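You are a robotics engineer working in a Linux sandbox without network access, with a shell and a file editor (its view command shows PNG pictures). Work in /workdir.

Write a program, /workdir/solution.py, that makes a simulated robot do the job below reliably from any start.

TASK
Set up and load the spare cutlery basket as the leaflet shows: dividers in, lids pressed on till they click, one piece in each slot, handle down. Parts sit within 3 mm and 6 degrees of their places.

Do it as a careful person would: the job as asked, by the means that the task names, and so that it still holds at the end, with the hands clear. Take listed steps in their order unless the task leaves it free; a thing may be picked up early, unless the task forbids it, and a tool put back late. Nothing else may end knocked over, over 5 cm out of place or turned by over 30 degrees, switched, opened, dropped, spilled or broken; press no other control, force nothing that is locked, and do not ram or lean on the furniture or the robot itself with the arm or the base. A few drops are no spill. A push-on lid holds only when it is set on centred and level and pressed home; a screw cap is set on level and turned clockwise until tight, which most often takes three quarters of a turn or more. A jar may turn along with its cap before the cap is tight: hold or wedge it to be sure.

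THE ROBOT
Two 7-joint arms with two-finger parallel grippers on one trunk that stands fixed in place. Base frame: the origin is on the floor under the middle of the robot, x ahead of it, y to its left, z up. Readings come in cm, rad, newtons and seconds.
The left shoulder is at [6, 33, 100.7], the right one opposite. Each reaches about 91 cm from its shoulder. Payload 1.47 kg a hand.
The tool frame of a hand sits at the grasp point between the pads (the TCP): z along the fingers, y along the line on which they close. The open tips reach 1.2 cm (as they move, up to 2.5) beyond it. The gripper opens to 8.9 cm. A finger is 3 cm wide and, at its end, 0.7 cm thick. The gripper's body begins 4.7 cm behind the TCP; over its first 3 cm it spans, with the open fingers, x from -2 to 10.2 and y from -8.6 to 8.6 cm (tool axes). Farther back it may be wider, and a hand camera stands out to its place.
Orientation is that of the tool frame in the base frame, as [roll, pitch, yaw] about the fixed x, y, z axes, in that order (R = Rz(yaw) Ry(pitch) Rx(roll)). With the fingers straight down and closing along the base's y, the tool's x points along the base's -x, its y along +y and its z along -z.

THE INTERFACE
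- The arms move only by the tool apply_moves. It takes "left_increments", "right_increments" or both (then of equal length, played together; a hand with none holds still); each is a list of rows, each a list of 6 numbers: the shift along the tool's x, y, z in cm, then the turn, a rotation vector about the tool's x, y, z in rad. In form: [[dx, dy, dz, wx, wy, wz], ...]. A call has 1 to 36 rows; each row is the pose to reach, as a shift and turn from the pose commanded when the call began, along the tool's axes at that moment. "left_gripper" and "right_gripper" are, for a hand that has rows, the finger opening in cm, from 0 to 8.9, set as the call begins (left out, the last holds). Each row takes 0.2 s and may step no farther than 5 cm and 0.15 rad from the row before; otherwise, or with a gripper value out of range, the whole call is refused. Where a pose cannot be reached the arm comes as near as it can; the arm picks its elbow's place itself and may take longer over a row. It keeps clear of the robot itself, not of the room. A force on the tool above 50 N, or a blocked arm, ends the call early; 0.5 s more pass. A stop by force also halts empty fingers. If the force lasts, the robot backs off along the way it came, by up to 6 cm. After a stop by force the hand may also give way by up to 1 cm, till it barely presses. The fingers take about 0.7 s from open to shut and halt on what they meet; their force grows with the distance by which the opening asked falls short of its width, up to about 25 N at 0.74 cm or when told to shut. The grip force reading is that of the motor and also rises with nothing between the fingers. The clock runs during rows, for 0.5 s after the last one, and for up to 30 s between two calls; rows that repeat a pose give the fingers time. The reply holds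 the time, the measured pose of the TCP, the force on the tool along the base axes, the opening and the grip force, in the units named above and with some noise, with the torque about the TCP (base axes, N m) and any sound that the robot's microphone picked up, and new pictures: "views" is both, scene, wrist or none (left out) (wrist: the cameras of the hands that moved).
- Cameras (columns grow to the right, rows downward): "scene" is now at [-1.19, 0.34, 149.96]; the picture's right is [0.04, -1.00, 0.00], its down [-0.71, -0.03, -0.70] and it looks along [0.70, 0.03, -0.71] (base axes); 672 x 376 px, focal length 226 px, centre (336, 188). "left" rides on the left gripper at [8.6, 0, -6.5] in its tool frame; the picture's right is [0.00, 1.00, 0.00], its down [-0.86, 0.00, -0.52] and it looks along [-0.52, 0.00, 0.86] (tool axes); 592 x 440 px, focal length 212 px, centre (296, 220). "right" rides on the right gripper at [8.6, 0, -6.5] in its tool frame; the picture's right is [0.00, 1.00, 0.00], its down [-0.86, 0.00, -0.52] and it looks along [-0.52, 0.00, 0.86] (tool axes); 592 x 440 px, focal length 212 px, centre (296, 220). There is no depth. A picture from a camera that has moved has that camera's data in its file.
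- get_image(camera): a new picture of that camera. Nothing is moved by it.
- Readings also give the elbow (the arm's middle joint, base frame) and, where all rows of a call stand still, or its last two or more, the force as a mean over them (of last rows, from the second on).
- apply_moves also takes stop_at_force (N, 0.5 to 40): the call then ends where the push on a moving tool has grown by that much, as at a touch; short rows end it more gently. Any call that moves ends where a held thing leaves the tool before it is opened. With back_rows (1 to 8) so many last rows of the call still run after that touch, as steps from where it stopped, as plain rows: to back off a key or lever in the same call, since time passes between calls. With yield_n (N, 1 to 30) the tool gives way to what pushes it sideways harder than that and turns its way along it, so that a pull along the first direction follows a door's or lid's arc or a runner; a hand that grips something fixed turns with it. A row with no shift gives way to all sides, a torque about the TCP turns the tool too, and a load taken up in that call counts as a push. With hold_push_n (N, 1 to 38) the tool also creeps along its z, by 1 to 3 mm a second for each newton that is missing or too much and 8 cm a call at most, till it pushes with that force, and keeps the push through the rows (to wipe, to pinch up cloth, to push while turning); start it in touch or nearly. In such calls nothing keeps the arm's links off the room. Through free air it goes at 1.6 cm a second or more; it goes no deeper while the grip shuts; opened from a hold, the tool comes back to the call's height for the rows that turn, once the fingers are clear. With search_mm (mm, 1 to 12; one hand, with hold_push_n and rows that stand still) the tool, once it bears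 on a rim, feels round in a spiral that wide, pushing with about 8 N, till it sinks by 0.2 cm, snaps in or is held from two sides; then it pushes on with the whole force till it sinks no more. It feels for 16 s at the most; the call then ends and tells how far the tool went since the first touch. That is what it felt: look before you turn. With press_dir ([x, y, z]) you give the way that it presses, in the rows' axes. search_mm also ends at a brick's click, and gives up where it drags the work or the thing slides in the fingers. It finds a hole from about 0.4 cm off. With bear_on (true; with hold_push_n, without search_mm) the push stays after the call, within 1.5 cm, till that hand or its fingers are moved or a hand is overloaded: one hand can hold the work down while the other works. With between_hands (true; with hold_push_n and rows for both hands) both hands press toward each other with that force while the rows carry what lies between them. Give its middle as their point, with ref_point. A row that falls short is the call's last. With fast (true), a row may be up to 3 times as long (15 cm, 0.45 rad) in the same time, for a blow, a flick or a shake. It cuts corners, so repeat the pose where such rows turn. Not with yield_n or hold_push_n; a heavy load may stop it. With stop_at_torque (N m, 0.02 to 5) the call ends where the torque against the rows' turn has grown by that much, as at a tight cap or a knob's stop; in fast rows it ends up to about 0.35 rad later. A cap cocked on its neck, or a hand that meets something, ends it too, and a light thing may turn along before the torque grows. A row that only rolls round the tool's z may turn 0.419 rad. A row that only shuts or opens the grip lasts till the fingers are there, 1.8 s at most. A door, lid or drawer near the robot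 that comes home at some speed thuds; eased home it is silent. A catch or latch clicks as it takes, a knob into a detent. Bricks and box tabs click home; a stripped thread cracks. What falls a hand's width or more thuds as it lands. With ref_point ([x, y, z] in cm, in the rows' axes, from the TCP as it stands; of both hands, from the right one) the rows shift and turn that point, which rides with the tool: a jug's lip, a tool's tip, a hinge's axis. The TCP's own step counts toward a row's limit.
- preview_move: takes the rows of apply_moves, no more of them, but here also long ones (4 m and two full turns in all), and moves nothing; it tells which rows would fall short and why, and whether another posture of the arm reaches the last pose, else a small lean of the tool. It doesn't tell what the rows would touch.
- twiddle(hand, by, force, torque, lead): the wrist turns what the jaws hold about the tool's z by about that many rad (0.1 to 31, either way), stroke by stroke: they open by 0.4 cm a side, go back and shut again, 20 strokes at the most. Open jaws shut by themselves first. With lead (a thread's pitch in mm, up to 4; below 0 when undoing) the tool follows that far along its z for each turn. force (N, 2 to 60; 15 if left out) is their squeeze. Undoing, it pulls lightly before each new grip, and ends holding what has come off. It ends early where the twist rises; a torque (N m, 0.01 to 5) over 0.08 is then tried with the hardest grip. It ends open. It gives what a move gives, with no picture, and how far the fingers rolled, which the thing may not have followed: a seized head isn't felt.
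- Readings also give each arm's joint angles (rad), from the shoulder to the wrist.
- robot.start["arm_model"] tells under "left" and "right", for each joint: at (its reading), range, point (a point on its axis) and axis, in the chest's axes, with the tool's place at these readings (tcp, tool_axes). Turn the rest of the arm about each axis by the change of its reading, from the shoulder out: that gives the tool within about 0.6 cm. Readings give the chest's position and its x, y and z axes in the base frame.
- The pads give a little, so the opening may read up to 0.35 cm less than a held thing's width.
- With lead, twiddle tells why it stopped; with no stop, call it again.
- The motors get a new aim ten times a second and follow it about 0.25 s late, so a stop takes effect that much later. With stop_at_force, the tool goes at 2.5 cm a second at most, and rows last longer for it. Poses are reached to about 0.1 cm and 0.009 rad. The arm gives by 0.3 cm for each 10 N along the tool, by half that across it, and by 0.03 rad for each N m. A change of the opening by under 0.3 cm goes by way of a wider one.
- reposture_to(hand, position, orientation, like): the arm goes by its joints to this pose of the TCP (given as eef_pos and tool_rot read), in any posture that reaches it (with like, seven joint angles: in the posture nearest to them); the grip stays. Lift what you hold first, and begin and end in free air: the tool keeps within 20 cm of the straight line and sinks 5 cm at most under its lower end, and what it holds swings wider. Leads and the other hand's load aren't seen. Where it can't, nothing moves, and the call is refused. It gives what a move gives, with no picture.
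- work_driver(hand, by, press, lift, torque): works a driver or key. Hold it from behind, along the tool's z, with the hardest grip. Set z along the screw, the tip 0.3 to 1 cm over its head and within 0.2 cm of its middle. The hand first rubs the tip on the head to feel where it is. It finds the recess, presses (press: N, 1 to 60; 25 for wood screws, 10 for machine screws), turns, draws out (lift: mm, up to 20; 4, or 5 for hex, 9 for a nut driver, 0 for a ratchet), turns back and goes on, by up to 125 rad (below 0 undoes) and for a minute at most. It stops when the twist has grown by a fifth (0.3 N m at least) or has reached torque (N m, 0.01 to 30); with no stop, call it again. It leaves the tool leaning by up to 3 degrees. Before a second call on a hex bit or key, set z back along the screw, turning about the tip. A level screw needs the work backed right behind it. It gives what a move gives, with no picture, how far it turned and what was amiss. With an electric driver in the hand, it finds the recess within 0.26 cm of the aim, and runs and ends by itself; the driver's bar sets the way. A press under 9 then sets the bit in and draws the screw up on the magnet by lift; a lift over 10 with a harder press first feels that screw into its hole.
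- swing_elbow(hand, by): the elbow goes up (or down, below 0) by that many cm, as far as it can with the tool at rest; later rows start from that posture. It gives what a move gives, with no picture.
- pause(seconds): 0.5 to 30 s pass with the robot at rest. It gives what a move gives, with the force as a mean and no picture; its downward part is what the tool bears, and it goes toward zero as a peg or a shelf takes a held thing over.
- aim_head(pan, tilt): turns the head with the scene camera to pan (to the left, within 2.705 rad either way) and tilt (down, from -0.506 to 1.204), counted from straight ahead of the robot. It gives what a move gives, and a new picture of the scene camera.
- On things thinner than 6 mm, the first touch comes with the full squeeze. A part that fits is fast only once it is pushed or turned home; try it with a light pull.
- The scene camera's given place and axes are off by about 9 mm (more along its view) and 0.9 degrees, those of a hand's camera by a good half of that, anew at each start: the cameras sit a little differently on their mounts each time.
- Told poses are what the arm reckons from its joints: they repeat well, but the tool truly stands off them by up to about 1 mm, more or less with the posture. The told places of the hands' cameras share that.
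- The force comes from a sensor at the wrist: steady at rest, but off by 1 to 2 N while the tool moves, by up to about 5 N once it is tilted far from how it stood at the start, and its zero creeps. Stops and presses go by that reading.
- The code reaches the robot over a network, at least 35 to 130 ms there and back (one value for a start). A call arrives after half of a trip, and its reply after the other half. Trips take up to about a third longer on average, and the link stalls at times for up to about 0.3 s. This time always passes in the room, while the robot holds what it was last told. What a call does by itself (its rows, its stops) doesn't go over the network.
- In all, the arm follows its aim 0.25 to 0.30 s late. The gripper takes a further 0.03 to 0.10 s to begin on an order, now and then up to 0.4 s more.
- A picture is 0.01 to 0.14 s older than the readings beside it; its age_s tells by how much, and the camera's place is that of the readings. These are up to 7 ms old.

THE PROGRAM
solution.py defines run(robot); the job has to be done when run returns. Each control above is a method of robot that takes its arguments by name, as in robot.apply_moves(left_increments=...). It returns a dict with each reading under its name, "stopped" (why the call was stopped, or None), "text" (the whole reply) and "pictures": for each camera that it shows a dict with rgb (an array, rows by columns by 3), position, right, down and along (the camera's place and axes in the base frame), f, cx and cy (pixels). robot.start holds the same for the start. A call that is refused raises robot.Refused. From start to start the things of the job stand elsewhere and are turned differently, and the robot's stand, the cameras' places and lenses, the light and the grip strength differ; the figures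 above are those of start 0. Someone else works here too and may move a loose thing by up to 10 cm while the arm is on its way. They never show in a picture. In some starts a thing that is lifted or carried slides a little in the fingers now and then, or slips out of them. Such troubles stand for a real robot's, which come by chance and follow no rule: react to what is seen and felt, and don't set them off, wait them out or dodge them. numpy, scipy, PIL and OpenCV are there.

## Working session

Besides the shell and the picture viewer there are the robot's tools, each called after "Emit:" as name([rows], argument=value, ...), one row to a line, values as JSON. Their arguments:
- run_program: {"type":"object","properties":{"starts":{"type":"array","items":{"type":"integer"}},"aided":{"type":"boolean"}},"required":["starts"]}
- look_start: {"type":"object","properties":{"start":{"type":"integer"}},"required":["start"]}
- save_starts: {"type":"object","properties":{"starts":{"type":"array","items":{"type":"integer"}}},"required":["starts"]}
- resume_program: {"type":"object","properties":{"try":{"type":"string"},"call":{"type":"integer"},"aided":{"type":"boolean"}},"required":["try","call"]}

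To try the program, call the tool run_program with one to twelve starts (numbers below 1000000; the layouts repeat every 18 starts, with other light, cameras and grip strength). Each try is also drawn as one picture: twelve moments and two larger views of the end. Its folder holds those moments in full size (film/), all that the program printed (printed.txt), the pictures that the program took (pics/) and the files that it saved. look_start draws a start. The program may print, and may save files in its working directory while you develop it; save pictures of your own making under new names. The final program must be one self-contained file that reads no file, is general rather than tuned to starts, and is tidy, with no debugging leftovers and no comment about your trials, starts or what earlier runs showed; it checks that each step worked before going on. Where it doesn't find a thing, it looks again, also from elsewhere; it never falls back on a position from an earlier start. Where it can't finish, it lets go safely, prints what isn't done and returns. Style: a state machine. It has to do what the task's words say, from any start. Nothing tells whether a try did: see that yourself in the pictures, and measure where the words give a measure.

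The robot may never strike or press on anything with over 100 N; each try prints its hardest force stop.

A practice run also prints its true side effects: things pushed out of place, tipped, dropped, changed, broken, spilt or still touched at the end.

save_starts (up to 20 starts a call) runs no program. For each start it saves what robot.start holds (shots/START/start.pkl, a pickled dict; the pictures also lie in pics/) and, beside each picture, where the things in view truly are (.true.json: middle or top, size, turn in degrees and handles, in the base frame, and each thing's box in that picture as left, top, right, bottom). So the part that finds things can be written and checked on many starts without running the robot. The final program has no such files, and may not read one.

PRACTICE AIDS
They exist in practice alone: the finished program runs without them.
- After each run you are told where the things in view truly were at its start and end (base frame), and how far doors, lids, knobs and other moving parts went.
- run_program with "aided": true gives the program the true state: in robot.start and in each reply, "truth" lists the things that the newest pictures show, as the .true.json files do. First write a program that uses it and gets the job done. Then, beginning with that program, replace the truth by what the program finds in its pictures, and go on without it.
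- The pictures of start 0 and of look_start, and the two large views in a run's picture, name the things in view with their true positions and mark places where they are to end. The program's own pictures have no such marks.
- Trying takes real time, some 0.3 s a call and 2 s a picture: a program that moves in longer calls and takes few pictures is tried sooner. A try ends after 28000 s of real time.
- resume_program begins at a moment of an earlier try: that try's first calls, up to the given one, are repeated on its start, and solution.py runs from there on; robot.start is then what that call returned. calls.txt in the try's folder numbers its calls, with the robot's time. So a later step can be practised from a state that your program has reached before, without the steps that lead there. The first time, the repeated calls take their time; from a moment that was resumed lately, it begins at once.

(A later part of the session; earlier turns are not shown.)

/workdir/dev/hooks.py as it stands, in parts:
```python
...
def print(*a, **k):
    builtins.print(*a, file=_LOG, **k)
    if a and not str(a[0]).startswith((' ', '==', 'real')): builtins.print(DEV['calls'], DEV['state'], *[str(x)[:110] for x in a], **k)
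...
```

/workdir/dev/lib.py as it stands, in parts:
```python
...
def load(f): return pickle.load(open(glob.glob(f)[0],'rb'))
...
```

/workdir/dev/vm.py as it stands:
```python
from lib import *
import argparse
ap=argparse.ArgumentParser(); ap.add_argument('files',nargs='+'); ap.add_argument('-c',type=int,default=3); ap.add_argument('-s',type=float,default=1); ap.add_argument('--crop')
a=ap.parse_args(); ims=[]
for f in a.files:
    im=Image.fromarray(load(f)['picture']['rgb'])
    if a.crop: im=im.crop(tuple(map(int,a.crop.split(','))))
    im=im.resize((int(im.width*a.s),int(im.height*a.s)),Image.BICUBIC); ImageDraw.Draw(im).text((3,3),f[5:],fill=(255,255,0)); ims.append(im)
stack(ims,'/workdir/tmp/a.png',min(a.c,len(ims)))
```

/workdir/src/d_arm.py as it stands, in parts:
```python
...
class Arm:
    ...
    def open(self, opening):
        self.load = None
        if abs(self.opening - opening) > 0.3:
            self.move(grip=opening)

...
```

```bash
cd /workdir && grep -n "fit Assembly\|^==" runs/017_start42/log.txt | awk '/Assembly/{ if ($0 ~ /share 0\.[6-9]|share 1/) print last " | " $0; next} {last=$2" "$3" "$4" "$5}' | sed 's/moved.*at//' | cut -c1-130 | awk 'NR<14 || NR%8==0'; python3 - <<'E'
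import pickle,glob
for f in sorted(glob.glob('/workdir/runs/017_start42/v*.pkl'))[:16]:
    d=pickle.load(open(f,'rb')); print(f[-26:],[(t['name'],t['centre'],t['yaw']) for t in d['truth'] if 'basket' in t['name'] and 'div' not in t['name']])
E
python3 dev/vm.py runs/017_start42/v0004* runs/017_start42/v0006* runs/017_start42/v002[6-9]* -c 3 -s 0.9
```

```text
find_basket divider 1 (call | 6:     fit Assembly share 0.97  [59.51 -8.15 75.73] [-0.   -0.43 -0.18]
find_basket divider 1 (call | 8:     fit Assembly share 0.76  [ 59.45 -10.97  75.85] [  0.21   0.17 179.76]
insert_divider divider 1 (call | 84:     fit Assembly share 1.00  [59.36 -7.49 74.74] [ 0.07 -0.03 -0.14]
insert_divider divider 1 (call | 92:     fit Assembly share 1.00  [59.34 -7.55 74.68] [ 0.1  -0.03 -0.28]
insert_divider divider 2 (call | 119:     fit Assembly share 0.89  [59.39 -7.57 74.77] [ 0.15 -0.05 -0.26]
insert_divider divider 2 (call | 128:     fit Assembly share 0.91  [59.42 -7.56 74.8 ] [ 0.22 -0.12 -0.27]
insert_divider divider 3 (call | 153:     fit Assembly share 0.87  [59.43 -7.51 74.86] [ 0.28 -0.06 -0.23]
insert_divider divider 3 (call | 163:     fit Assembly share 0.82  [59.45 -7.59 74.77] [ 0.18 -0.05 -0.14]
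set_lid lid 1 (call | 187:     fit Assembly share 0.91  [59.36 -7.57 74.73] [ 0.16 -0.03 -0.23]
press_lid lid 1 (call | 195:     fit Assembly share 0.87  [59.4  -7.59 74.72] [ 0.01 -0.03 -0.31]
press_lid lid 1 (call | 203:     fit Assembly share 0.88  [59.43 -7.59 74.7 ] [ 0.01 -0.03 -0.34]
set_lid lid 2 (call | 225:     fit Assembly share 0.86  [59.38 -7.56 74.77] [-0.03  0.   -0.36]
press_lid lid 2 (call | 233:     fit Assembly share 0.78  [59.4  -7.56 74.76] [-0.06  0.04 -0.55]
press_lid lid 3 (call | 269:     fit Assembly share 0.81  [59.17 -7.33 74.77] [-0.05  0.02 -0.37]
insert_piece dinner fork 2 | 444:     fit Assembly share 0.84  [59.46 -7.51 74.73] [-0.04 -0.04 -0.43]
insert_piece soup spoon 3 | 710:     fit Assembly share 0.87  [59.25 -7.34 74.75] [-0.02 -0.07 -0.1 ]
insert_piece cake fork 3 | 1018:     fit Assembly share 0.82  [59.37 -1.61 74.83] [-0.06 -0.12 -2.17]
42/v0004_find_basket_r.pkl []
rt42/v0006_calibrate_r.pkl []
rt42/v0008_calibrate_r.pkl []
rt42/v0010_calibrate_r.pkl []
rt42/v0012_calibrate_r.pkl []
rt42/v0016_calibrate_l.pkl []
rt42/v0018_calibrate_l.pkl []
rt42/v0020_calibrate_l.pkl []
rt42/v0022_calibrate_l.pkl []
start42/v0024_search_l.pkl []
start42/v0027_search_r.pkl []
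start42/v0029_search_r.pkl []
7_start42/v0032_pick_r.pkl []
v0038_insert_divider_r.pkl []
v0040_insert_divider_r.pkl []
v0046_insert_divider_r.pkl []
```

View /workdir/runs/017_start42/film.png

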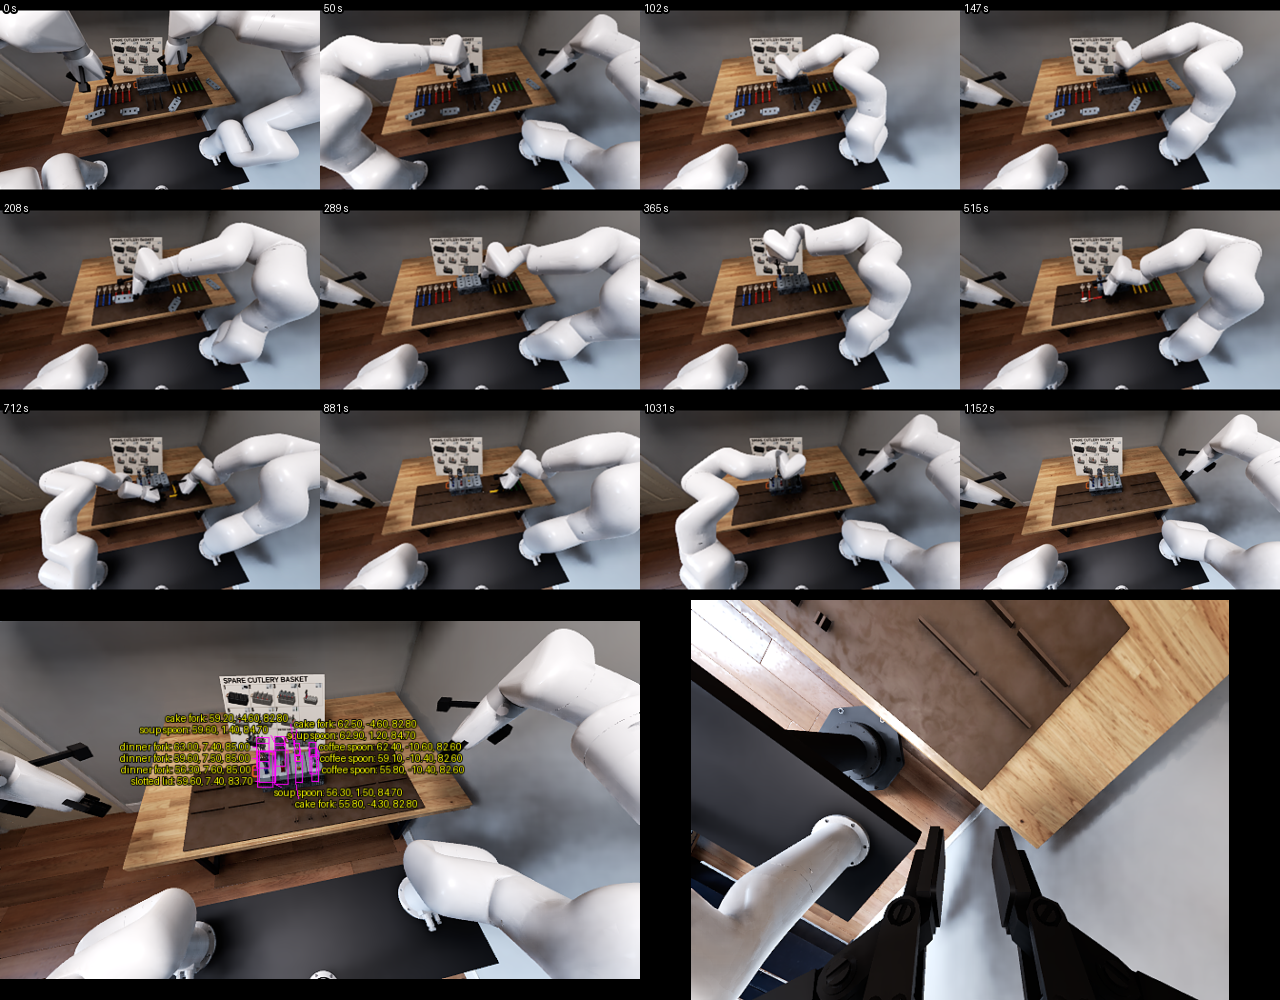

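```bash
cd /workdir && wc -l src/*.py dev/*.py && cat src/a_head.py src/b_model.py
```

```text
   116 src/a_head.py
   259 src/b_model.py
   343 src/c_vision.py
   281 src/d_arm.py
   100 src/e_bench.py
   469 src/f_job.py
    58 dev/ba.py
    98 dev/base0.py
    19 dev/bench.py
     6 dev/build.py
    10 dev/ed.py
    77 dev/edge0.py
    68 dev/edge1.py
    74 dev/fake.py
   135 dev/hooks.py
    56 dev/kin.py
    29 dev/lib.py
    27 dev/meas.py
    20 dev/mont.py
    17 dev/pm.py
    27 dev/restore.py
    14 dev/slips.py
    15 dev/sum.py
     6 dev/t1.py
    14 dev/t10.py
    11 dev/t2.py
    14 dev/t3.py
    14 dev/t4.py
    17 dev/t5.py
    21 dev/t6.py
    13 dev/t7.py
    18 dev/t8.py
    20 dev/t9.py
     9 dev/vm.py
  2475 total
"""Set up and load the spare cutlery basket: dividers, lids, then the cutlery bay by bay.

Lengths are in cm.  A pose is a 4 x 4 matrix, in the base frame unless its name says otherwise.
"""
from collections import namedtuple
from enum import Enum, auto
from itertools import product

import cv2
import numpy as np
from scipy.optimize import least_squares
from scipy.spatial.transform import Rotation


# ---------------------------------------------------------------- poses and boxes

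Box = namedtuple("Box", "pose half")


def pose_of(place, axes):
    pose = np.eye(4)
    pose[:3, :3], pose[:3, 3] = axes, place
    return pose


def shift(x=0.0, y=0.0, z=0.0):
    return pose_of((x, y, z), np.eye(3))


def turn(axis, degrees):
    return pose_of((0, 0, 0), Rotation.from_euler(axis, degrees, degrees=True).as_matrix())


def nudge(step):
    """The pose for a shift and a rotation vector (six numbers)."""
    return pose_of(step[:3], Rotation.from_rotvec(step[3:6]).as_matrix())


def inverse(pose):
    return pose_of(-pose[:3, 3] @ pose[:3, :3], pose[:3, :3].T)


def step_between(first, second):
    """Shift and rotation vector from one pose to another, along the axes of the first."""
    change = inverse(first) @ second
    return np.r_[change[:3, 3], Rotation.from_matrix(change[:3, :3]).as_rotvec()]


def apart(first, second):
    """Distance and angle (degrees) between two poses."""
    step = step_between(first, second)
    return np.linalg.norm(step[:3]), np.degrees(np.linalg.norm(step[3:]))


def placed(pose, points):
    return np.asarray(points, float) @ pose[:3, :3].T + pose[:3, 3]


def raised(pose, height):
    return shift(z=height) @ pose


def heading(pose):
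    return np.degrees(np.arctan2(pose[1, 0], pose[0, 0]))


def levelled(pose, z):
    """The same place and heading, level at the height z."""
    return shift(*pose[:2, 3], z) @ turn("z", heading(pose))


def unit(vectors):
    return vectors / (np.linalg.norm(vectors, axis=-1, keepdims=True) + 1e-9)


def box(xs, ys, zs):
    spans = np.array([xs, ys, zs], float)
    return Box(shift(*spans.mean(1)), np.abs(spans[:, 1] - spans[:, 0]) / 2)


def boxes_at(pose, boxes, margin=0.0):
    return [Box(pose @ one.pose, one.half + margin) for one in boxes]


def hidden(eye, points, boxes):
    """Which points have a box between them and the eye."""
    covered = np.zeros(len(points), bool)
    for one in boxes:
        start = placed(inverse(one.pose), eye)
        ray = (points - eye) @ one.pose[:3, :3] + 1e-9
        ends = np.array([(-one.half - start) / ray, (one.half - start) / ray])
        enter, leave = ends.min(0).max(1), ends.max(0).min(1)
        covered |= (0 < enter) & (enter < leave) & (enter < 0.99)
    return covered


def clearance(points, boxes):
    """The least distance from any point to any box, negative inside."""
    least = 99.0
    for one in boxes:
        out = np.abs(placed(inverse(one.pose), points)) - one.half
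        gaps = np.linalg.norm(np.maximum(out, 0), axis=1) + np.minimum(out.max(1), 0)
        least = min(least, gaps.min())
    return least


def skin(boxes, spacing=0.8):
    """Points spread over the faces of some boxes."""
    points = []
    for one in boxes:
        ticks = [np.linspace(-half, half, int(2 * half / spacing) + 2) for half in one.half]
        grid = np.stack(np.meshgrid(*ticks), -1).reshape(-1, 3)
        points.append(placed(one.pose, grid[np.isclose(np.abs(grid), one.half).any(1)]))
    return np.vstack(points)


# ---------------------------------------------------------------- the parts and the hand

MAT_Z, MAT_THICKNESS = 74.8, 0.8

# Points on the edges of a part, each with the edge's direction, the way out of the part and the
# depth of the side wall below it.
Edges = namedtuple("Edges", "points along out wall")


def joined(parts):
    return Edges(*(np.concatenate(column) for column in zip(*parts)))


def edge(start, end, out, count, wall=0.0):
    start, end = np.array(start, float), np.array(end, float)
    points = start + (np.arange(count)[:, None] + 0.5) / count * (end - start)
    return Edges(points, np.tile(unit(end - start), (count, 1)),
                 np.tile(np.array(out, float), (count, 1)), np.full(count, wall))


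def rectangle(x, half_x, half_y, z, counts, wall, hole=False):
    """The edges of a level face or hole, short of its corners."""
    way, long_x, long_y = -1 if hole else 1, half_x - 0.12, half_y - 0.12
    sides = []
    for side in (1, -1):
        at_x, at_y = x + side * half_x, side * half_y
        sides.append(edge((x - long_x, at_y, z), (x + long_x, at_y, z), (0, way * side, 0), counts[0], wall))
        sides.append(edge((at_x, -long_y, z), (at_x, long_y, z), (way * side, 0, 0), counts[1], wall))
    return joined(sides)


def outline(solid, eye, rounding=0.15):
    """The silhouette of a bar with rounded edges, without an end whose face is turned to the eye."""
    core, sides = solid.half - rounding, []
    for axis in range(3):
        across = [other for other in range(3) if other != axis]
        for signs in ((1, 1), (1, -1), (-1, 1), (-1, -1)):
            corner = np.zeros(3)
            corner[across] = signs
            middle, along = solid.pose[:3, 3] + corner * core, np.eye(3)[axis]
            out = unit(np.cross(along, middle - eye))
            out = out if out @ corner > 0 else -out
            if (out * corner)[across].min() >= 0 and corner[0] * unit(eye - middle)[0] < 0.28:
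                middle, half = middle + rounding * out, along * (core[axis] - 0.08)
                sides.append(edge(middle - half, middle + half, out, 24 if core[axis] > 2 else 9))
    return joined(sides)


def within(x, y, half_x, half_y):
    return (np.abs(x) <= half_x) & (np.abs(y) <= half_y)


def finger_tip(opening):
    """How far the fingers end beyond the TCP; they swing on links."""
    return np.sqrt(5.5 ** 2 - (opening / 2 - 0.9) ** 2) - 3.0


def hand_boxes(opening):
    """Body, camera, fingers and links, in the tool frame."""
    tip, gap = finger_tip(opening), opening / 2
    knuckle_y, knuckle_z = 5.1 + 1.05 * gap - 0.06 * gap ** 2, -4.0 - 0.3 * gap - 0.075 * gap ** 2
    boxes = [box((-2.3, 2.7), (-5.1, 5.1), (-17, -4.8)), box((-5.5, -2.3), (-1.8, 1.8), (-12.3, -8)),
             box((7.2, 10.6), (-2.2, 2.2), (-10, -6.6)), box((2.7, 7.2), (-0.8, 0.8), (-12.5, -9))]
    for side in (1, -1):
        boxes += [box((-1.5, 1.5), (side * gap, side * (gap + 0.7)), (tip - 1.2, tip)),
                  box((-1.5, 1.5), (side * gap, side * (gap + 1.4)), (tip - 4.9, tip - 1.2)),
                  box((-1.3, 1.3), (side * gap, side * (gap + 2.9)), (tip - 7.2, tip - 4.9)),
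                  box((-0.7, 0.7), (side * (gap + 2), side * knuckle_y), (knuckle_z - 2, knuckle_z + 0.65))]
    return boxes


def hand_over(x, z, lean, depth=2.45):
    """A tool pose whose axis runs down through (x, 0, z), depth beyond the TCP.

    The fingers close along y and point toward +x by lean degrees; the camera is on the +x side.
    """
    return shift(x, 0, z) @ turn("y", -lean) @ turn("x", 180) @ shift(z=-depth)


def corner_drop(lean):
    """How far a leaning finger's lower corner lies below the middle of its tip."""
    return 1.5 * abs(np.sin(np.radians(lean)))


# A way to hold a part: the tool's pose in the part's frame, and how much less it is liked.
Grip = namedtuple("Grip", "tool dislike")

# Each kind of part below tells its colour (tint), its solid boxes, the edges to look for from an
# eye, and the grips that suit it where it lies.  A grey part's pattern is 1 on its pale top face,
# which lies at the height top, and -1 on what is darker beside it.


class Basket:
    """Its frame lies under its middle, with x away from the robot and y toward its handle."""

    name, tint = "basket", "grey"
    floor, top = 0.4, 7.9
    bays, grooves = (9.0, 3.0, -3.0, -9.0), (6.0, 0.0, -6.0)
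    body = [box((-6.55, 6.55), (-12.47, 12.47), (0, top)), box((-3.1, 3.1), (12.47, 14.9), (6.0, 7.4))]

    def __init__(self):
        self.boxes = [box((side * 5.75, side * 6.25), (y - 0.6, y + 0.6), (self.top, self.top + 0.7))
                      for side in (1, -1) for y in self.bays]
        ledge, end = self.top, self.top - 0.23
        self.rim = joined([one for side in (1, -1) for one in (
            edge((side * 6.55, -12.2, ledge), (side * 6.55, 12.2, ledge), (side, 0, 0), 60, 0.5),
            edge((side * 5.17, -11.7, ledge), (side * 5.17, 11.7, ledge), (-side, 0, 0), 50, 7.0),
            edge((-4.9, side * 12.47, end), (4.9, side * 12.47, end), (0, side, 0), 30, 0.8),
            edge((-4.9, side * 11.97, end), (4.9, side * 11.97, end), (0, -side, 0), 20, 7.0))])

    def edges(self, eye):
        return self.rim

    def pattern(self, x, y):
        rim = within(x, y, 6.4, 12.3) & ~within(x, y, 5.3, 11.8)
        return 1.0 * rim - (within(x, y, 7.9, 13.6) & ~within(x, y, 6.8, 12.7))


class Divider:
    """Its frame lies under its middle, with x along it."""

    name, tint = "divider", "grey"
    top, width, opening = 7.3, 0.4, 2.4
    boxes = [box((-5.1, 5.1), (-0.2, 0.2), (0, top))]
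    holder = [box((side * 3.0, side * 5.2), (-0.7, 0.7), (0, 1.5)) for side in (1, -1)]

    def edges(self, eye):
        return rectangle(0, 5.1, 0.2, self.top, (24, 8), self.top)

    def pattern(self, x, y):
        return 1.0 * within(x, y, 5.0, 0.14) - (within(x, y, 6.2, 0.75) & ~within(x, y, 5.3, 0.35))

    def grips(self, pose):
        return [Grip(hand_over(x, self.top - 2.3, lean), dislike)
                for x, lean, dislike in ((0.0, 15, 0.0), (-1.0, 28, 0.4))]


class Lid:
    """Its frame lies under its middle, with x along it; a block stands at each end."""

    name, tint = "lid", "grey"
    top, width, opening = 0.8, 2.8, 4.4
    slots = (3.25, 0.0, -3.25)
    boxes = [box((-5.25, 5.25), (-2.85, 2.85), (0, top)),
             box((5.25, 6.7), (-1.4, 1.4), (0, 2.2)), box((-6.7, -5.25), (-1.4, 1.4), (0, 2.2))]
    holder = []

    def edges(self, eye):
        return joined([rectangle(0, 5.25, 2.85, self.top, (22, 16), self.top)]
                      + [rectangle(x, 0.575, 0.825, self.top, (4, 6), self.top, hole=True) for x in self.slots]
                      + [rectangle(x, 0.725, 1.4, 2.2, (3, 5), 2.2) for x in (5.97, -5.97)])

    def pattern(self, x, y):
        from_slot = np.min([np.abs(x - slot) for slot in self.slots], 0)
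        plate = within(x, y, 5.1, 2.65) & ~within(from_slot, y, 0.7, 0.95)
        beside = within(x, y, 5.0, 4.0) & (np.abs(y) > 3.4)
        return 1.0 * plate - (beside | within(from_slot, y, 0.45, 0.7))

    def grips(self, pose):
        return [Grip(hand_over(-6.5, z, lean), dislike)
                for z, lean, dislike in ((1.3, 20, 0.0), (1.25, 30, 0.4), (1.15, 0, 0.5))]


class Head:
    """The steel of a piece of cutlery, by the corners (x, y) of half its outline."""

    tint, boxes = "grey", []

    def __init__(self, corners):
        corners = np.c_[corners, np.zeros(len(corners))]
        self.length, self.width = corners[-1, 0], 2 * corners[:, 1].max()
        self.rim = joined([edge(start * mirror, end * mirror, np.cross((0, 0, 1), unit(end - start)) * mirror,
                                int(np.linalg.norm(end - start) / 0.25) + 1)
                           for start, end in zip(corners, corners[1:]) for mirror in ((1, 1, 1), (1, -1, 1))])

    def edges(self, eye):
        return self.rim


def fork_head(neck, shoulder, tines, tip, half_width):
    return Head([(neck, 0.28), (shoulder, 0.3), (tines, half_width), (tip, half_width - 0.12)])


def spoon_head(neck, middle, half_length, half_width):
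    angles = np.linspace(np.pi - np.arcsin(0.3 / half_width), 0, 14)
    return Head([(neck, 0.28), *zip(middle + half_length * np.cos(angles), half_width * np.sin(angles))])


class Piece:
    """A kind of cutlery.  Its frame lies at the handle's end, x toward the head, z out of the hollow.

    The head is gripped at head_at, and bulges below the handle by bulge.
    """

    width, opening, half_thickness, on_rails = 1.35, 2.8, 0.45, 1.4

    def __init__(self, name, tint, handle, head, head_at, bulge):
        self.name, self.tint, self.handle, self.head, self.head_at = name, tint, handle, head, head_at
        self.length = length = head.length
        thick, half = self.half_thickness, head.width / 2
        tip = 0.65 * half if bulge else half
        self.boxes = [box((0, handle), (-self.width / 2, self.width / 2), (-thick, thick)),
                      box((handle, length - 1.0), (-half, half), (-thick - bulge, thick)),
                      box((length - 1.0, length), (-tip, tip), (-thick, thick))]
        self.holder = [box((x - 0.3, x + 0.3), (-2.7, 2.7), (-self.on_rails, -thick)) for x in (1.3, handle + 0.7)]
        self.rivets = joined([edge((x + side, -0.08, 0.35), (x + side, 0.08, 0.35), (-np.sign(side), 0, 0), 5)
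                              for x in (2.35, 7.18) for side in (0.16, -0.16)])

    def edges(self, eye):
        return outline(self.boxes[0], eye)

    def grips(self, pose):
        """By the handle, with the camera toward the head or away from it, just clear of the mat."""
        lowest = np.clip(MAT_Z + 0.15 - placed(pose, (4, 0, 0))[2], -0.95, -0.3)
        return [Grip(shift(x) @ turn("z", way) @ hand_over(0, lowest + corner_drop(lean), lean), dislike)
                for x, way, lean, dislike in ((3.8, 0, 28, 0.0), (4.0, 180, 0, 0.3), (4.0, 180, -15, 0.6))]

    def head_grips(self):
        """Across the head, leaning so that the piece can be stood on its handle from above."""
        return [Grip(turn("z", 180) @ hand_over(-self.head_at, 0, lean, depth=1.0), dislike)
                for lean, dislike in ((55, 0.0), (50, 0.3), (46, 0.8))]


BASKET, DIVIDER, LID = Basket(), Divider(), Lid()
# How far the mouth of a slot lies above the basket's floor.
MOUTH = BASKET.top + LID.top - BASKET.floor


class Assembly:
    """The basket with the dividers and lids that are in it, as (kind, pose in its frame)."""

    tint = "grey"

    def __init__(self, parts):
        self.boxes, edges = list(BASKET.boxes), [BASKET.rim]
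        for kind, pose in parts:
            own = kind.edges(None)
            self.boxes += boxes_at(pose, kind.boxes)
            edges.append(own._replace(points=placed(pose, own.points)))
        self.all = joined(edges)

    def edges(self, eye):
        return self.all


# One kind for each bay, from the basket's handle on.
PIECES = (Piece("dinner fork", "blue", 10.5, fork_head(11.2, 13.95, 15.2, 19.6, 1.26), 17.9, 0.0),
          Piece("soup spoon", "red", 10.5, spoon_head(11.2, 16.2, 2.8, 1.8), 16.3, 0.3),
          Piece("cake fork", "yellow", 9.6, fork_head(10.2, 10.9, 11.8, 15.2, 0.96), 14.0, 0.0),
          Piece("coffee spoon", "green", 9.6, spoon_head(10.2, 12.7, 2.1, 1.26), 12.7, 0.1))

# The leaflet's steps in their order; place is in the basket's frame.  Each bay is filled from the back.
Step = namedtuple("Step", "label kind place")
STEPS = ([Step(f"divider {index + 1}", DIVIDER, shift(0, y, BASKET.floor)) for index, y in enumerate(BASKET.grooves)]
         + [Step(f"lid {index + 1}", LID, shift(0, y, BASKET.top)) for index, y in enumerate(BASKET.bays)]
         + [Step(f"{piece.name} {index + 1}", piece, shift(x, y, BASKET.floor) @ turn("y", -90))
            for piece, y in zip(PIECES, BASKET.bays) for index, x in enumerate(LID.slots)])
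```

```bash
cd /workdir && cat src/c_vision.py
```

```text
# ---------------------------------------------------------------- seeing

# Weights of red, green and blue that bring a colour out against the brown mat and the wood.
TINTS = {"grey": (-0.5, 0, 1), "blue": (-0.5, 0, 0.5), "red": (0.45, -1, 0.55), "yellow": (-0.45, 1, -0.55),
         "green": (-0.45, 1, -0.55), "orange": (0.5, 0, -0.5)}
# The middle and half width of a colour's hues (degrees), and its least saturation.
HUES = {"blue": (224, 26, 0.30), "red": (-3, 15, 0.28), "yellow": (52, 16, 0.55), "green": (122, 44, 0.20)}

# A part's pose, and the share of its edges in view that the picture bears out.
Fit = namedtuple("Fit", "pose share")


class View:
    """A picture of a hand camera, with the camera's and the tool's pose."""

    def __init__(self, picture, tool, opening, correction):
        axes = np.array([picture["right"], picture["down"], picture["along"]], float).T
        self.told = pose_of(picture["position"], Rotation.from_matrix(axes).as_matrix())
        self.camera, self.tool = self.told @ correction, tool
        self.focal, self.centre = picture["f"], np.array([picture["cx"], picture["cy"]]) - 0.5
        rgb = np.asarray(picture["rgb"], np.float32)
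        self.rgb = cv2.GaussianBlur(rgb, (0, 0), 0.7)
        self.sharp = cv2.cvtColor(self.rgb, cv2.COLOR_RGB2YCrCb)
        self.hand = boxes_at(tool, [one for one in hand_boxes(opening) if one.pose[0, 3] < 2], 0.15)

    def project(self, points, camera=None):
        local = placed(inverse(self.camera if camera is None else camera), points)
        return local[..., :2] / np.maximum(local[..., 2:], 0.01) * self.focal + self.centre

    def on_level(self, pixels, z):
        """Where the rays through some pixels meet the level z."""
        rays = np.c_[(pixels - self.centre) / self.focal, np.ones(len(pixels))] @ self.camera[:3, :3].T
        return self.camera[:3, 3] + rays * (z - self.camera[2, 3]) / np.minimum(rays[:, 2:], -1e-3)

    def shows(self, points, boxes=(), camera=None):
        """Which points are in the picture, with neither the hand nor these boxes before them."""
        camera = self.camera if camera is None else camera
        pixels = self.project(points, camera)
        inside = (pixels > 3).all(1) & (pixels < np.array(self.rgb.shape[1::-1]) - 4).all(1)
        return inside & ~hidden(camera[:3, 3], points, self.hand + list(boxes))

    def tint(self, name):
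        return self.rgb @ np.array(TINTS[name], np.float32)

    def tint_at(self, name, points):
        return sample(self.tint(name), self.project(points)[None])[0]

    def coloured(self, name):
        """The pixels that have a handle's colour."""
        middle, width, least = HUES[name]
        red, green, blue = cv2.split(self.rgb)
        hue = np.degrees(np.arctan2(3 ** 0.5 * (green - blue), 2 * red - green - blue))
        saturation = np.ptp(self.rgb, axis=2) / (self.rgb.max(2) + 10)
        amount = self.tint(name) * ((np.abs((hue - middle + 180) % 360 - 180) < width) & (saturation > least))
        return amount > np.maximum(0.35 * cv2.dilate(amount, np.ones((9, 9))), 11)


def sample(image, pixels):
    pixels = pixels.astype(np.float32)
    return cv2.remap(image, pixels[..., 0], pixels[..., 1], cv2.INTER_CUBIC, borderMode=cv2.BORDER_REPLICATE)


def drops_across(image, pixels, normals, reach):
    """Offsets along each normal, in quarter pixels, and by how much the image falls there."""
    offsets = np.arange(-reach - 0.5, reach + 0.51, 0.25)
    line = pixels[:, None] + offsets[:, None] * normals[:, None]
    sideways = (normals[:, ::-1] * (0.7, -0.7))[:, None]
    profile = (sample(image, line - sideways) + sample(image, line) + sample(image, line + sideways)) / 3
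    return offsets[2:-2], profile[:, :-4] - profile[:, 4:]


def lock_on(image, pixels, normals, reach):
    """Offsets along the normals for the shift, turn and scale that best lay the edges on the image."""
    offsets, drops = drops_across(image, pixels, normals, 2 * reach)
    drops = np.clip(cv2.GaussianBlur(drops, (0, 0), sigmaX=3, sigmaY=0.01), -4, 12)
    arms = pixels - pixels.mean(0)
    arms /= np.sqrt((arms ** 2).sum(1).mean())
    effects = np.c_[normals, (arms[:, ::-1] * (1, -1) * normals).sum(1), (arms * normals).sum(1)]
    best, size = np.zeros(4), reach
    for count in (2 * int(reach / 1.5) + 1, 7):
        wide, narrow = np.linspace(-size, size, count), np.linspace(-size, size, 7) * (0.4 if size > 2 else 1)
        tries = best + np.stack(np.meshgrid(wide, wide, narrow, narrow), -1).reshape(-1, 4)
        columns = np.clip(np.rint((tries @ effects.T - offsets[0]) * 4).astype(int), 0, len(offsets) - 1)
        scores = drops[np.arange(len(pixels)), columns].mean(1) - 0.02 * np.linalg.norm(tries, axis=1)
        best, size = tries[scores.argmax()], 1.5
    return effects @ best


def match_edges(view, camera, pose, kind, screens, reach):
    """Look for a part's edges in a picture: widely by its colour, or closely by sharp contrast.

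    Gives the points found (part's frame), their pixels and normals, and how many were looked for.
    """
    edges = kind.edges(placed(inverse(pose), camera[:3, 3]))

    def seen(points):
        return view.project(placed(pose, points), camera)

    pixels = seen(edges.points)
    normals = unit(seen(edges.points + 0.01 * edges.along) - pixels)[:, ::-1] * (1, -1)
    normals *= np.sign(((seen(edges.points + 0.01 * edges.out) - pixels) * normals).sum(1))[:, None]
    beside = placed(pose, edges.points + 0.08 * edges.out + (0, 0, 0.03))
    own = boxes_at(pose, kind.boxes) if kind.tint == "grey" else []
    usable = view.shows(beside, list(screens) + own, camera)
    wall = ((seen(edges.points - edges.wall[:, None] * (0, 0, 1)) - pixels) * normals).sum(1)
    if reach < 2:
        usable &= (wall < 0.4) | (wall > 2.5)
    points, pixels, normals = edges.points[usable], pixels[usable], normals[usable]
    if len(points) < 12:
        return points[:0], pixels[:0], normals[:0], len(edges.points)
    if reach < 2:
        offsets, drops = drops_across(view.sharp, pixels, normals, reach)
        strength, least = np.linalg.norm(drops, axis=2), 4.0
    else:
        tint = view.tint(kind.tint)
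        pixels = pixels + normals * lock_on(tint, pixels, normals, reach)[:, None]
        offsets, strength = drops_across(tint, pixels, normals, 2.0)
        least = 2.5
    peak = strength[:, 1:-1].argmax(1) + 1
    before, top, after = (strength[np.arange(len(peak)), peak + step] for step in (-1, 0, 1))
    found = (top >= before) & (top >= after) & (top > least)
    offset = offsets[peak] + 0.125 * (before - after) / np.minimum(before - 2 * top + after, -1e-6)
    return points[found], (pixels + normals * offset[:, None])[found], normals[found], len(points)


def fit_edges(views, arrange, kind, spread, screens, reach, start=0.0):
    """Find the numbers for which a part's edges lie on those in the pictures.

    arrange(view, numbers) gives the camera's and the part's pose; spread is how far each number may
    lie from zero.  Gives the numbers and, for each view, the share of the edge points that agree.
    """
    scaled = start / spread
    for radius in (reach, 3.0, 1.6, 1.3):
        matches = [match_edges(view, *arrange(view, scaled * spread), kind, screens, radius) for view in views]
        weight = 0.13 * np.sqrt(sum(len(match[0]) for match in matches) / len(views) + 1)

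        def misses(values):
            gaps = []
            for view, (points, pixels, normals, _) in zip(views, matches):
                camera, pose = arrange(view, values * spread)
                gaps.append(((view.project(placed(pose, points), camera) - pixels) * normals).sum(1))
            return gaps

        def softened(values):
            gaps = np.concatenate(misses(values))
            return np.r_[gaps / (1 + (gaps / 0.4) ** 2) ** 0.25, weight * values]

        scaled = least_squares(softened, scaled, max_nfev=25).x
    shares = [(np.abs(gaps) < 0.9).sum() / match[3] for gaps, match in zip(misses(scaled), matches)]
    return scaled * spread, shares


def in_radians(spread):
    return np.r_[spread[:3], np.radians(spread[3:])]


def refine(view, pose, kind, spread, screens=(), reach=8.0, pivot=np.eye(4)):
    """Fit a part's pose to a picture; spread is in cm and degrees, along the pivot's axes in the part."""
    def arrange(_, numbers):
        return view.camera, pose @ pivot @ nudge(numbers) @ inverse(pivot)

    numbers, shares = fit_edges([view], arrange, kind, in_radians(spread), screens, reach)
    return Fit(arrange(view, numbers)[1], shares[0])


def match_piece(views, pose, piece, pivot, spans, screens=(), head=True):
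    """Try all slides and tilts of a piece in its upright plane; gives the pose that best fits the colours.

    spans are the most that it may have gone along its length, out of its face, and round the pivot.
    """
    ticks = [size * np.arange(-round(span / size), round(span / size) + 1) for span, size in zip(spans, (0.15, 0.2, 1))]
    steps = np.stack(np.meshgrid(*ticks), -1).reshape(-1, 3)
    changes = np.tile(np.eye(4), (len(steps), 1, 1))
    changes[:, :3, :3] = Rotation.from_euler("y", steps[:, 2:], degrees=True).as_matrix()
    changes[:, [0, 2], 3] = steps[:, :2]
    poses = pose @ pivot @ changes @ inverse(pivot)
    scores = -np.linalg.norm(steps * (1.0, 2.0, 0.15), axis=1)
    for view in views:
        handle = piece.edges(placed(inverse(pose), view.camera[:3, 3]))
        for tint, edges in [(piece.tint, handle), (piece.tint, piece.rivets)] + [("grey", piece.head.rim)] * head:
            usable = view.shows(placed(pose, edges.points), screens)
            if usable.any():
                image, points, out = view.tint(tint), edges.points[usable], 0.17 * edges.out[usable]
                inner, outer = (sample(image, view.project(side @ poses[:, :3, :3].transpose(0, 2, 1)
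                                                           + poses[:, None, :3, 3]))
                                for side in (points - out, points + out))
                scores += np.clip((inner - outer) / max(np.percentile(inner - outer, 99), 10), -0.3, 1).sum(1)
    return poses[scores.argmax()]


def lying_pose(view, pose, piece):
    """A piece's pose from close above; its size tells whether it lies on its rails, the mat or the table."""
    pose, middle = levelled(pose, pose[2, 3]), shift(piece.handle / 2)
    eye = placed(inverse(pose), view.camera[:3, 3])
    pose = match_piece([view], pose, piece, middle @ turn("x", -np.degrees(eye[1] / eye[2])), (1.4, 2.4, 0))
    return refine(view, pose, piece, (0.1, 0.3, 0.05, 0.01, 0.01, 1), reach=4.0, pivot=middle).pose


def twist_of(view, pose, piece):
    """By how many degrees a piece is turned about its length, from the slant of its handle's end."""
    xs, ys = np.arange(-0.45, 0.6, 0.02), np.linspace(-0.45, 0.45, 11)
    face = np.stack(np.meshgrid(xs, ys, [piece.half_thickness], indexing="ij"), -1)[:, :, 0]
    colour = sample(view.tint(piece.tint), view.project(placed(pose, face)))
    off, on = colour[:5].mean(0), colour[-8:].mean(0)
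    lengths = 0.02 * np.clip(1.6 * (colour - off) / np.maximum(on - off, 1) - 0.3, 0, 1).sum(0)
    eye = placed(inverse(pose), view.camera[:3, 3])
    return np.degrees(np.polyfit(ys, lengths, 1)[0] * eye[2] / eye[0])


def calibrate(views, basket):
    """How a camera truly sits on its mount, and the basket's pose, from several views of the rim.

    In each posture the hand may also stand a little off its readings.
    """
    def arrange(view, numbers):
        astray = shift(*numbers[12:].reshape(-1, 3)[views.index(view)])
        return astray @ view.told @ nudge(numbers), basket @ nudge(numbers[6:])

    spread = np.r_[in_radians((0.7, 0.7, 1.2, 1, 1, 1)), in_radians((0.7, 0.7, 0.02, 0.01, 0.01, 1)),
                   np.full(3 * len(views), 0.07)]
    numbers, shares = np.zeros(len(spread)), [0.0]
    for count in range(1, len(views) + 1):
        numbers, shares = fit_edges(views[:count], arrange, BASKET, spread, (), 18.0 if count == 1 else 10.0, numbers)
    return nudge(numbers), Fit(arrange(views[0], numbers)[1], min(shares))


def scan(view, kind, centre, size, headings):
    """Where a grey part's pattern lies in a stretch of the table, as (likeness, pose), best first."""
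    cell = 0.15 if kind is DIVIDER else 0.25
    xs, ys = (middle + np.arange(-half, half, cell) for middle, half in zip(centre, size))
    points = np.stack([*np.meshgrid(xs, ys, indexing="ij"), np.full((len(xs), len(ys)), MAT_Z + kind.top)], -1)
    coarse = points[::3, ::3]
    open_to_view = view.shows(coarse.reshape(-1, 3)).reshape(coarse.shape[:2]).astype(np.float32)
    mask = cv2.resize(open_to_view, points.shape[1::-1], interpolation=cv2.INTER_NEAREST)
    image = sample(view.tint("grey"), view.project(points)) * mask
    across, along = np.meshgrid(*[np.arange(-15, 15.01, cell)] * 2)
    best, best_heading = np.full(image.shape, -1.0), np.zeros(image.shape)

    def summed(picture, kernel):
        return cv2.filter2D(picture, -1, kernel, borderType=cv2.BORDER_CONSTANT)

    for degrees in headings:
        cos, sin = np.cos(np.radians(degrees)), np.sin(np.radians(degrees))
        signs = kind.pattern(cos * along + sin * across, cos * across - sin * along)
        border = int(min(np.argwhere(signs).min(), len(signs) - 1 - np.argwhere(signs).max()))
        signs = signs[border:len(signs) - border, border:len(signs) - border]
        means, spreads, cover = [], 0.0, 1.0
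        for kernel in ((signs > 0), (signs < 0)):
            kernel = (kernel / kernel.sum()).astype(np.float32)
            seen = np.maximum(summed(mask, kernel), 1e-3)
            means.append(summed(image, kernel) / seen)
            spreads = spreads + np.maximum(summed(image ** 2, kernel) / seen - means[-1] ** 2, 0)
            cover = np.minimum(cover, seen)
        contrast = means[0] - means[1]
        likeness = np.where(cover > 0.6, contrast / np.sqrt(contrast ** 2 + 2 * spreads + 100), -1)
        best_heading[likeness > best] = degrees
        best = np.maximum(best, likeness)
    peaks = np.argwhere((best > 0.4) & (best == cv2.dilate(best, np.ones((int(3 / cell) + 1,) * 2))))
    found = [(best[i, j], shift(xs[i], ys[j], MAT_Z) @ turn("z", best_heading[i, j])) for i, j in peaks]
    return sorted(found, key=lambda one: -one[0])


def guess_baskets(view, centre):
    """Rough poses that the basket may have, each with y toward the end that looks more orange."""
    handle = [(x, y, 6.9) for x in (-1.5, 0, 1.5) for y in np.arange(13.4, 15.3, 0.3)]
    return [max((pose, pose @ turn("z", 180)),
                key=lambda one: np.percentile(view.tint_at("orange", placed(one, handle)), 80))
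            for likeness, pose in scan(view, BASKET, centre, (30, 45), range(-88, 92, 4))[:3] if likeness > 0.5]


def find_handles(view, piece):
    """Rough poses of the pieces of one kind that lie on the table, by the colour of their handles."""
    z = MAT_Z + piece.on_rails
    count, labels = cv2.connectedComponents(view.coloured(piece.tint).astype(np.uint8))
    poses = []
    for label in 1 + np.flatnonzero(np.bincount(labels.ravel(), minlength=count)[1:] > 60):
        points = view.on_level(np.argwhere(labels == label)[:, ::-1].astype(float), z)[:, :2]
        along, across = np.linalg.eigh(np.cov(points.T))[1].T[::-1]
        (start, end), (left, right) = (np.percentile(points @ axis, (0.5, 99.5)) for axis in (along, across))
        if 0.8 < (end - start) / piece.handle < 1.2 and 0.7 < right - left < 2.6:
            middle = along * (start + end) / 2 + across * (left + right) / 2
            poses.append(shift(*middle, z) @ turn("z", np.degrees(np.arctan2(along[1], along[0])))
                         @ shift(-piece.handle / 2))
    return poses


def head_likeness(view, piece, pose):
    """How much greyer the place of the head is than the table just beside it."""
    def greyness(across):
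        lengths = np.linspace(piece.handle + 0.4, piece.head_at, 16)
        points = placed(pose, [(x, side * across, 0) for x in lengths for side in (1, -1)])
        red, _, blue = sample(view.rgb, view.project(points)[None])[0].T
        return np.where(view.shows(points), (blue - red) / (blue + red + 20), np.nan)

    gain = greyness(0.12) - greyness(piece.head.width / 2 + 0.5)
    return np.nanmedian(gain) if np.isfinite(gain).sum() > 8 else 0.04


def has_colour(view, kind, pose):
    """Whether the top face of a part at this pose has the part's colour."""
    if kind in PIECES:
        face = placed(pose, [(x, 0, kind.half_thickness) for x in (1, 3.5, 5, 6, 8.5)])
        return np.median(view.tint_at(kind.tint, face)) > 8
    face = placed(pose, [(x, 0, kind.top) for x in (-4.5, -2.2, -1.2, 1.2, 2.2, 4.5)])
    red, _, blue = np.median(sample(view.rgb, view.project(face)[None])[0], axis=0)
    return 0.85 * red < blue < 1.45 * red + 10


def stands_out(view, piece, pose):
    """Whether a piece's handle shows above the grey lid: by its own colour, or in shadow by any pure one."""
    face = placed(pose, [(MOUTH + x, y, piece.half_thickness) for x in (0.5, 0.75, 1.0) for y in (-0.3, 0, 0.3)])
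    rgb = sample(view.rgb, view.project(face)[None])[0]
    return np.median(np.ptp(rgb, axis=1) / (rgb.max(1) + 15) + view.tint_at(piece.tint, face) / 50) > 0.6


def find_parts(view, kind, centre, size, basket, expected=None):
    """The poses of the loose parts of one kind in a stretch of the table, the surest first.

    Only a close look, at a part that is expected there, tells its height and how it tilts.
    """
    screens, fits = boxes_at(basket, BASKET.body), []
    hints, free = ([], 0.1) if expected is None else ([expected], 1.0)
    if kind in PIECES:
        for pose in find_handles(view, kind) + hints:
            fit = refine(view, pose, kind, (1, 1, 0.6 * free, 2 * free, 3 * free, 5), screens, 5.0,
                         shift(kind.handle / 2))
            both = (fit.pose, fit.pose @ shift(kind.handle) @ turn("z", 180))
            fits.append(Fit(max(both, key=lambda one: head_likeness(view, kind, one)), fit.share))
    else:
        step, spread = (6, (1, 1, 0.5, 3, 3, 6)) if kind is LID else (3, (1, 1, 0.05, 0.1, 0.3, 3))
        guesses = [pose for likeness, pose in scan(view, kind, centre, size, range(0, 180, step))[:12] if likeness > 0.75]
        for pose in guesses + hints:
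            if clearance(placed(pose, [(0, 0, 1)]), screens) > 2.5:
                fits.append(refine(view, pose, kind, spread, screens, 4.0))
    poses, least = [], 0.3 if kind in PIECES else 0.85 if kind is DIVIDER and expected is None else 0.6
    for pose, share in sorted(fits, key=lambda fit: -fit.share):
        middle = placed(pose, [kind.boxes[0].pose[:3, 3]])
        taken = [one for other in poses for one in boxes_at(other, kind.boxes)]
        inside = (np.abs(middle[0, :2] - centre) < size).all()
        if share > least and inside and has_colour(view, kind, pose) and clearance(middle, screens + taken) > 0.5:
            poses.append(pose)
    return poses
```

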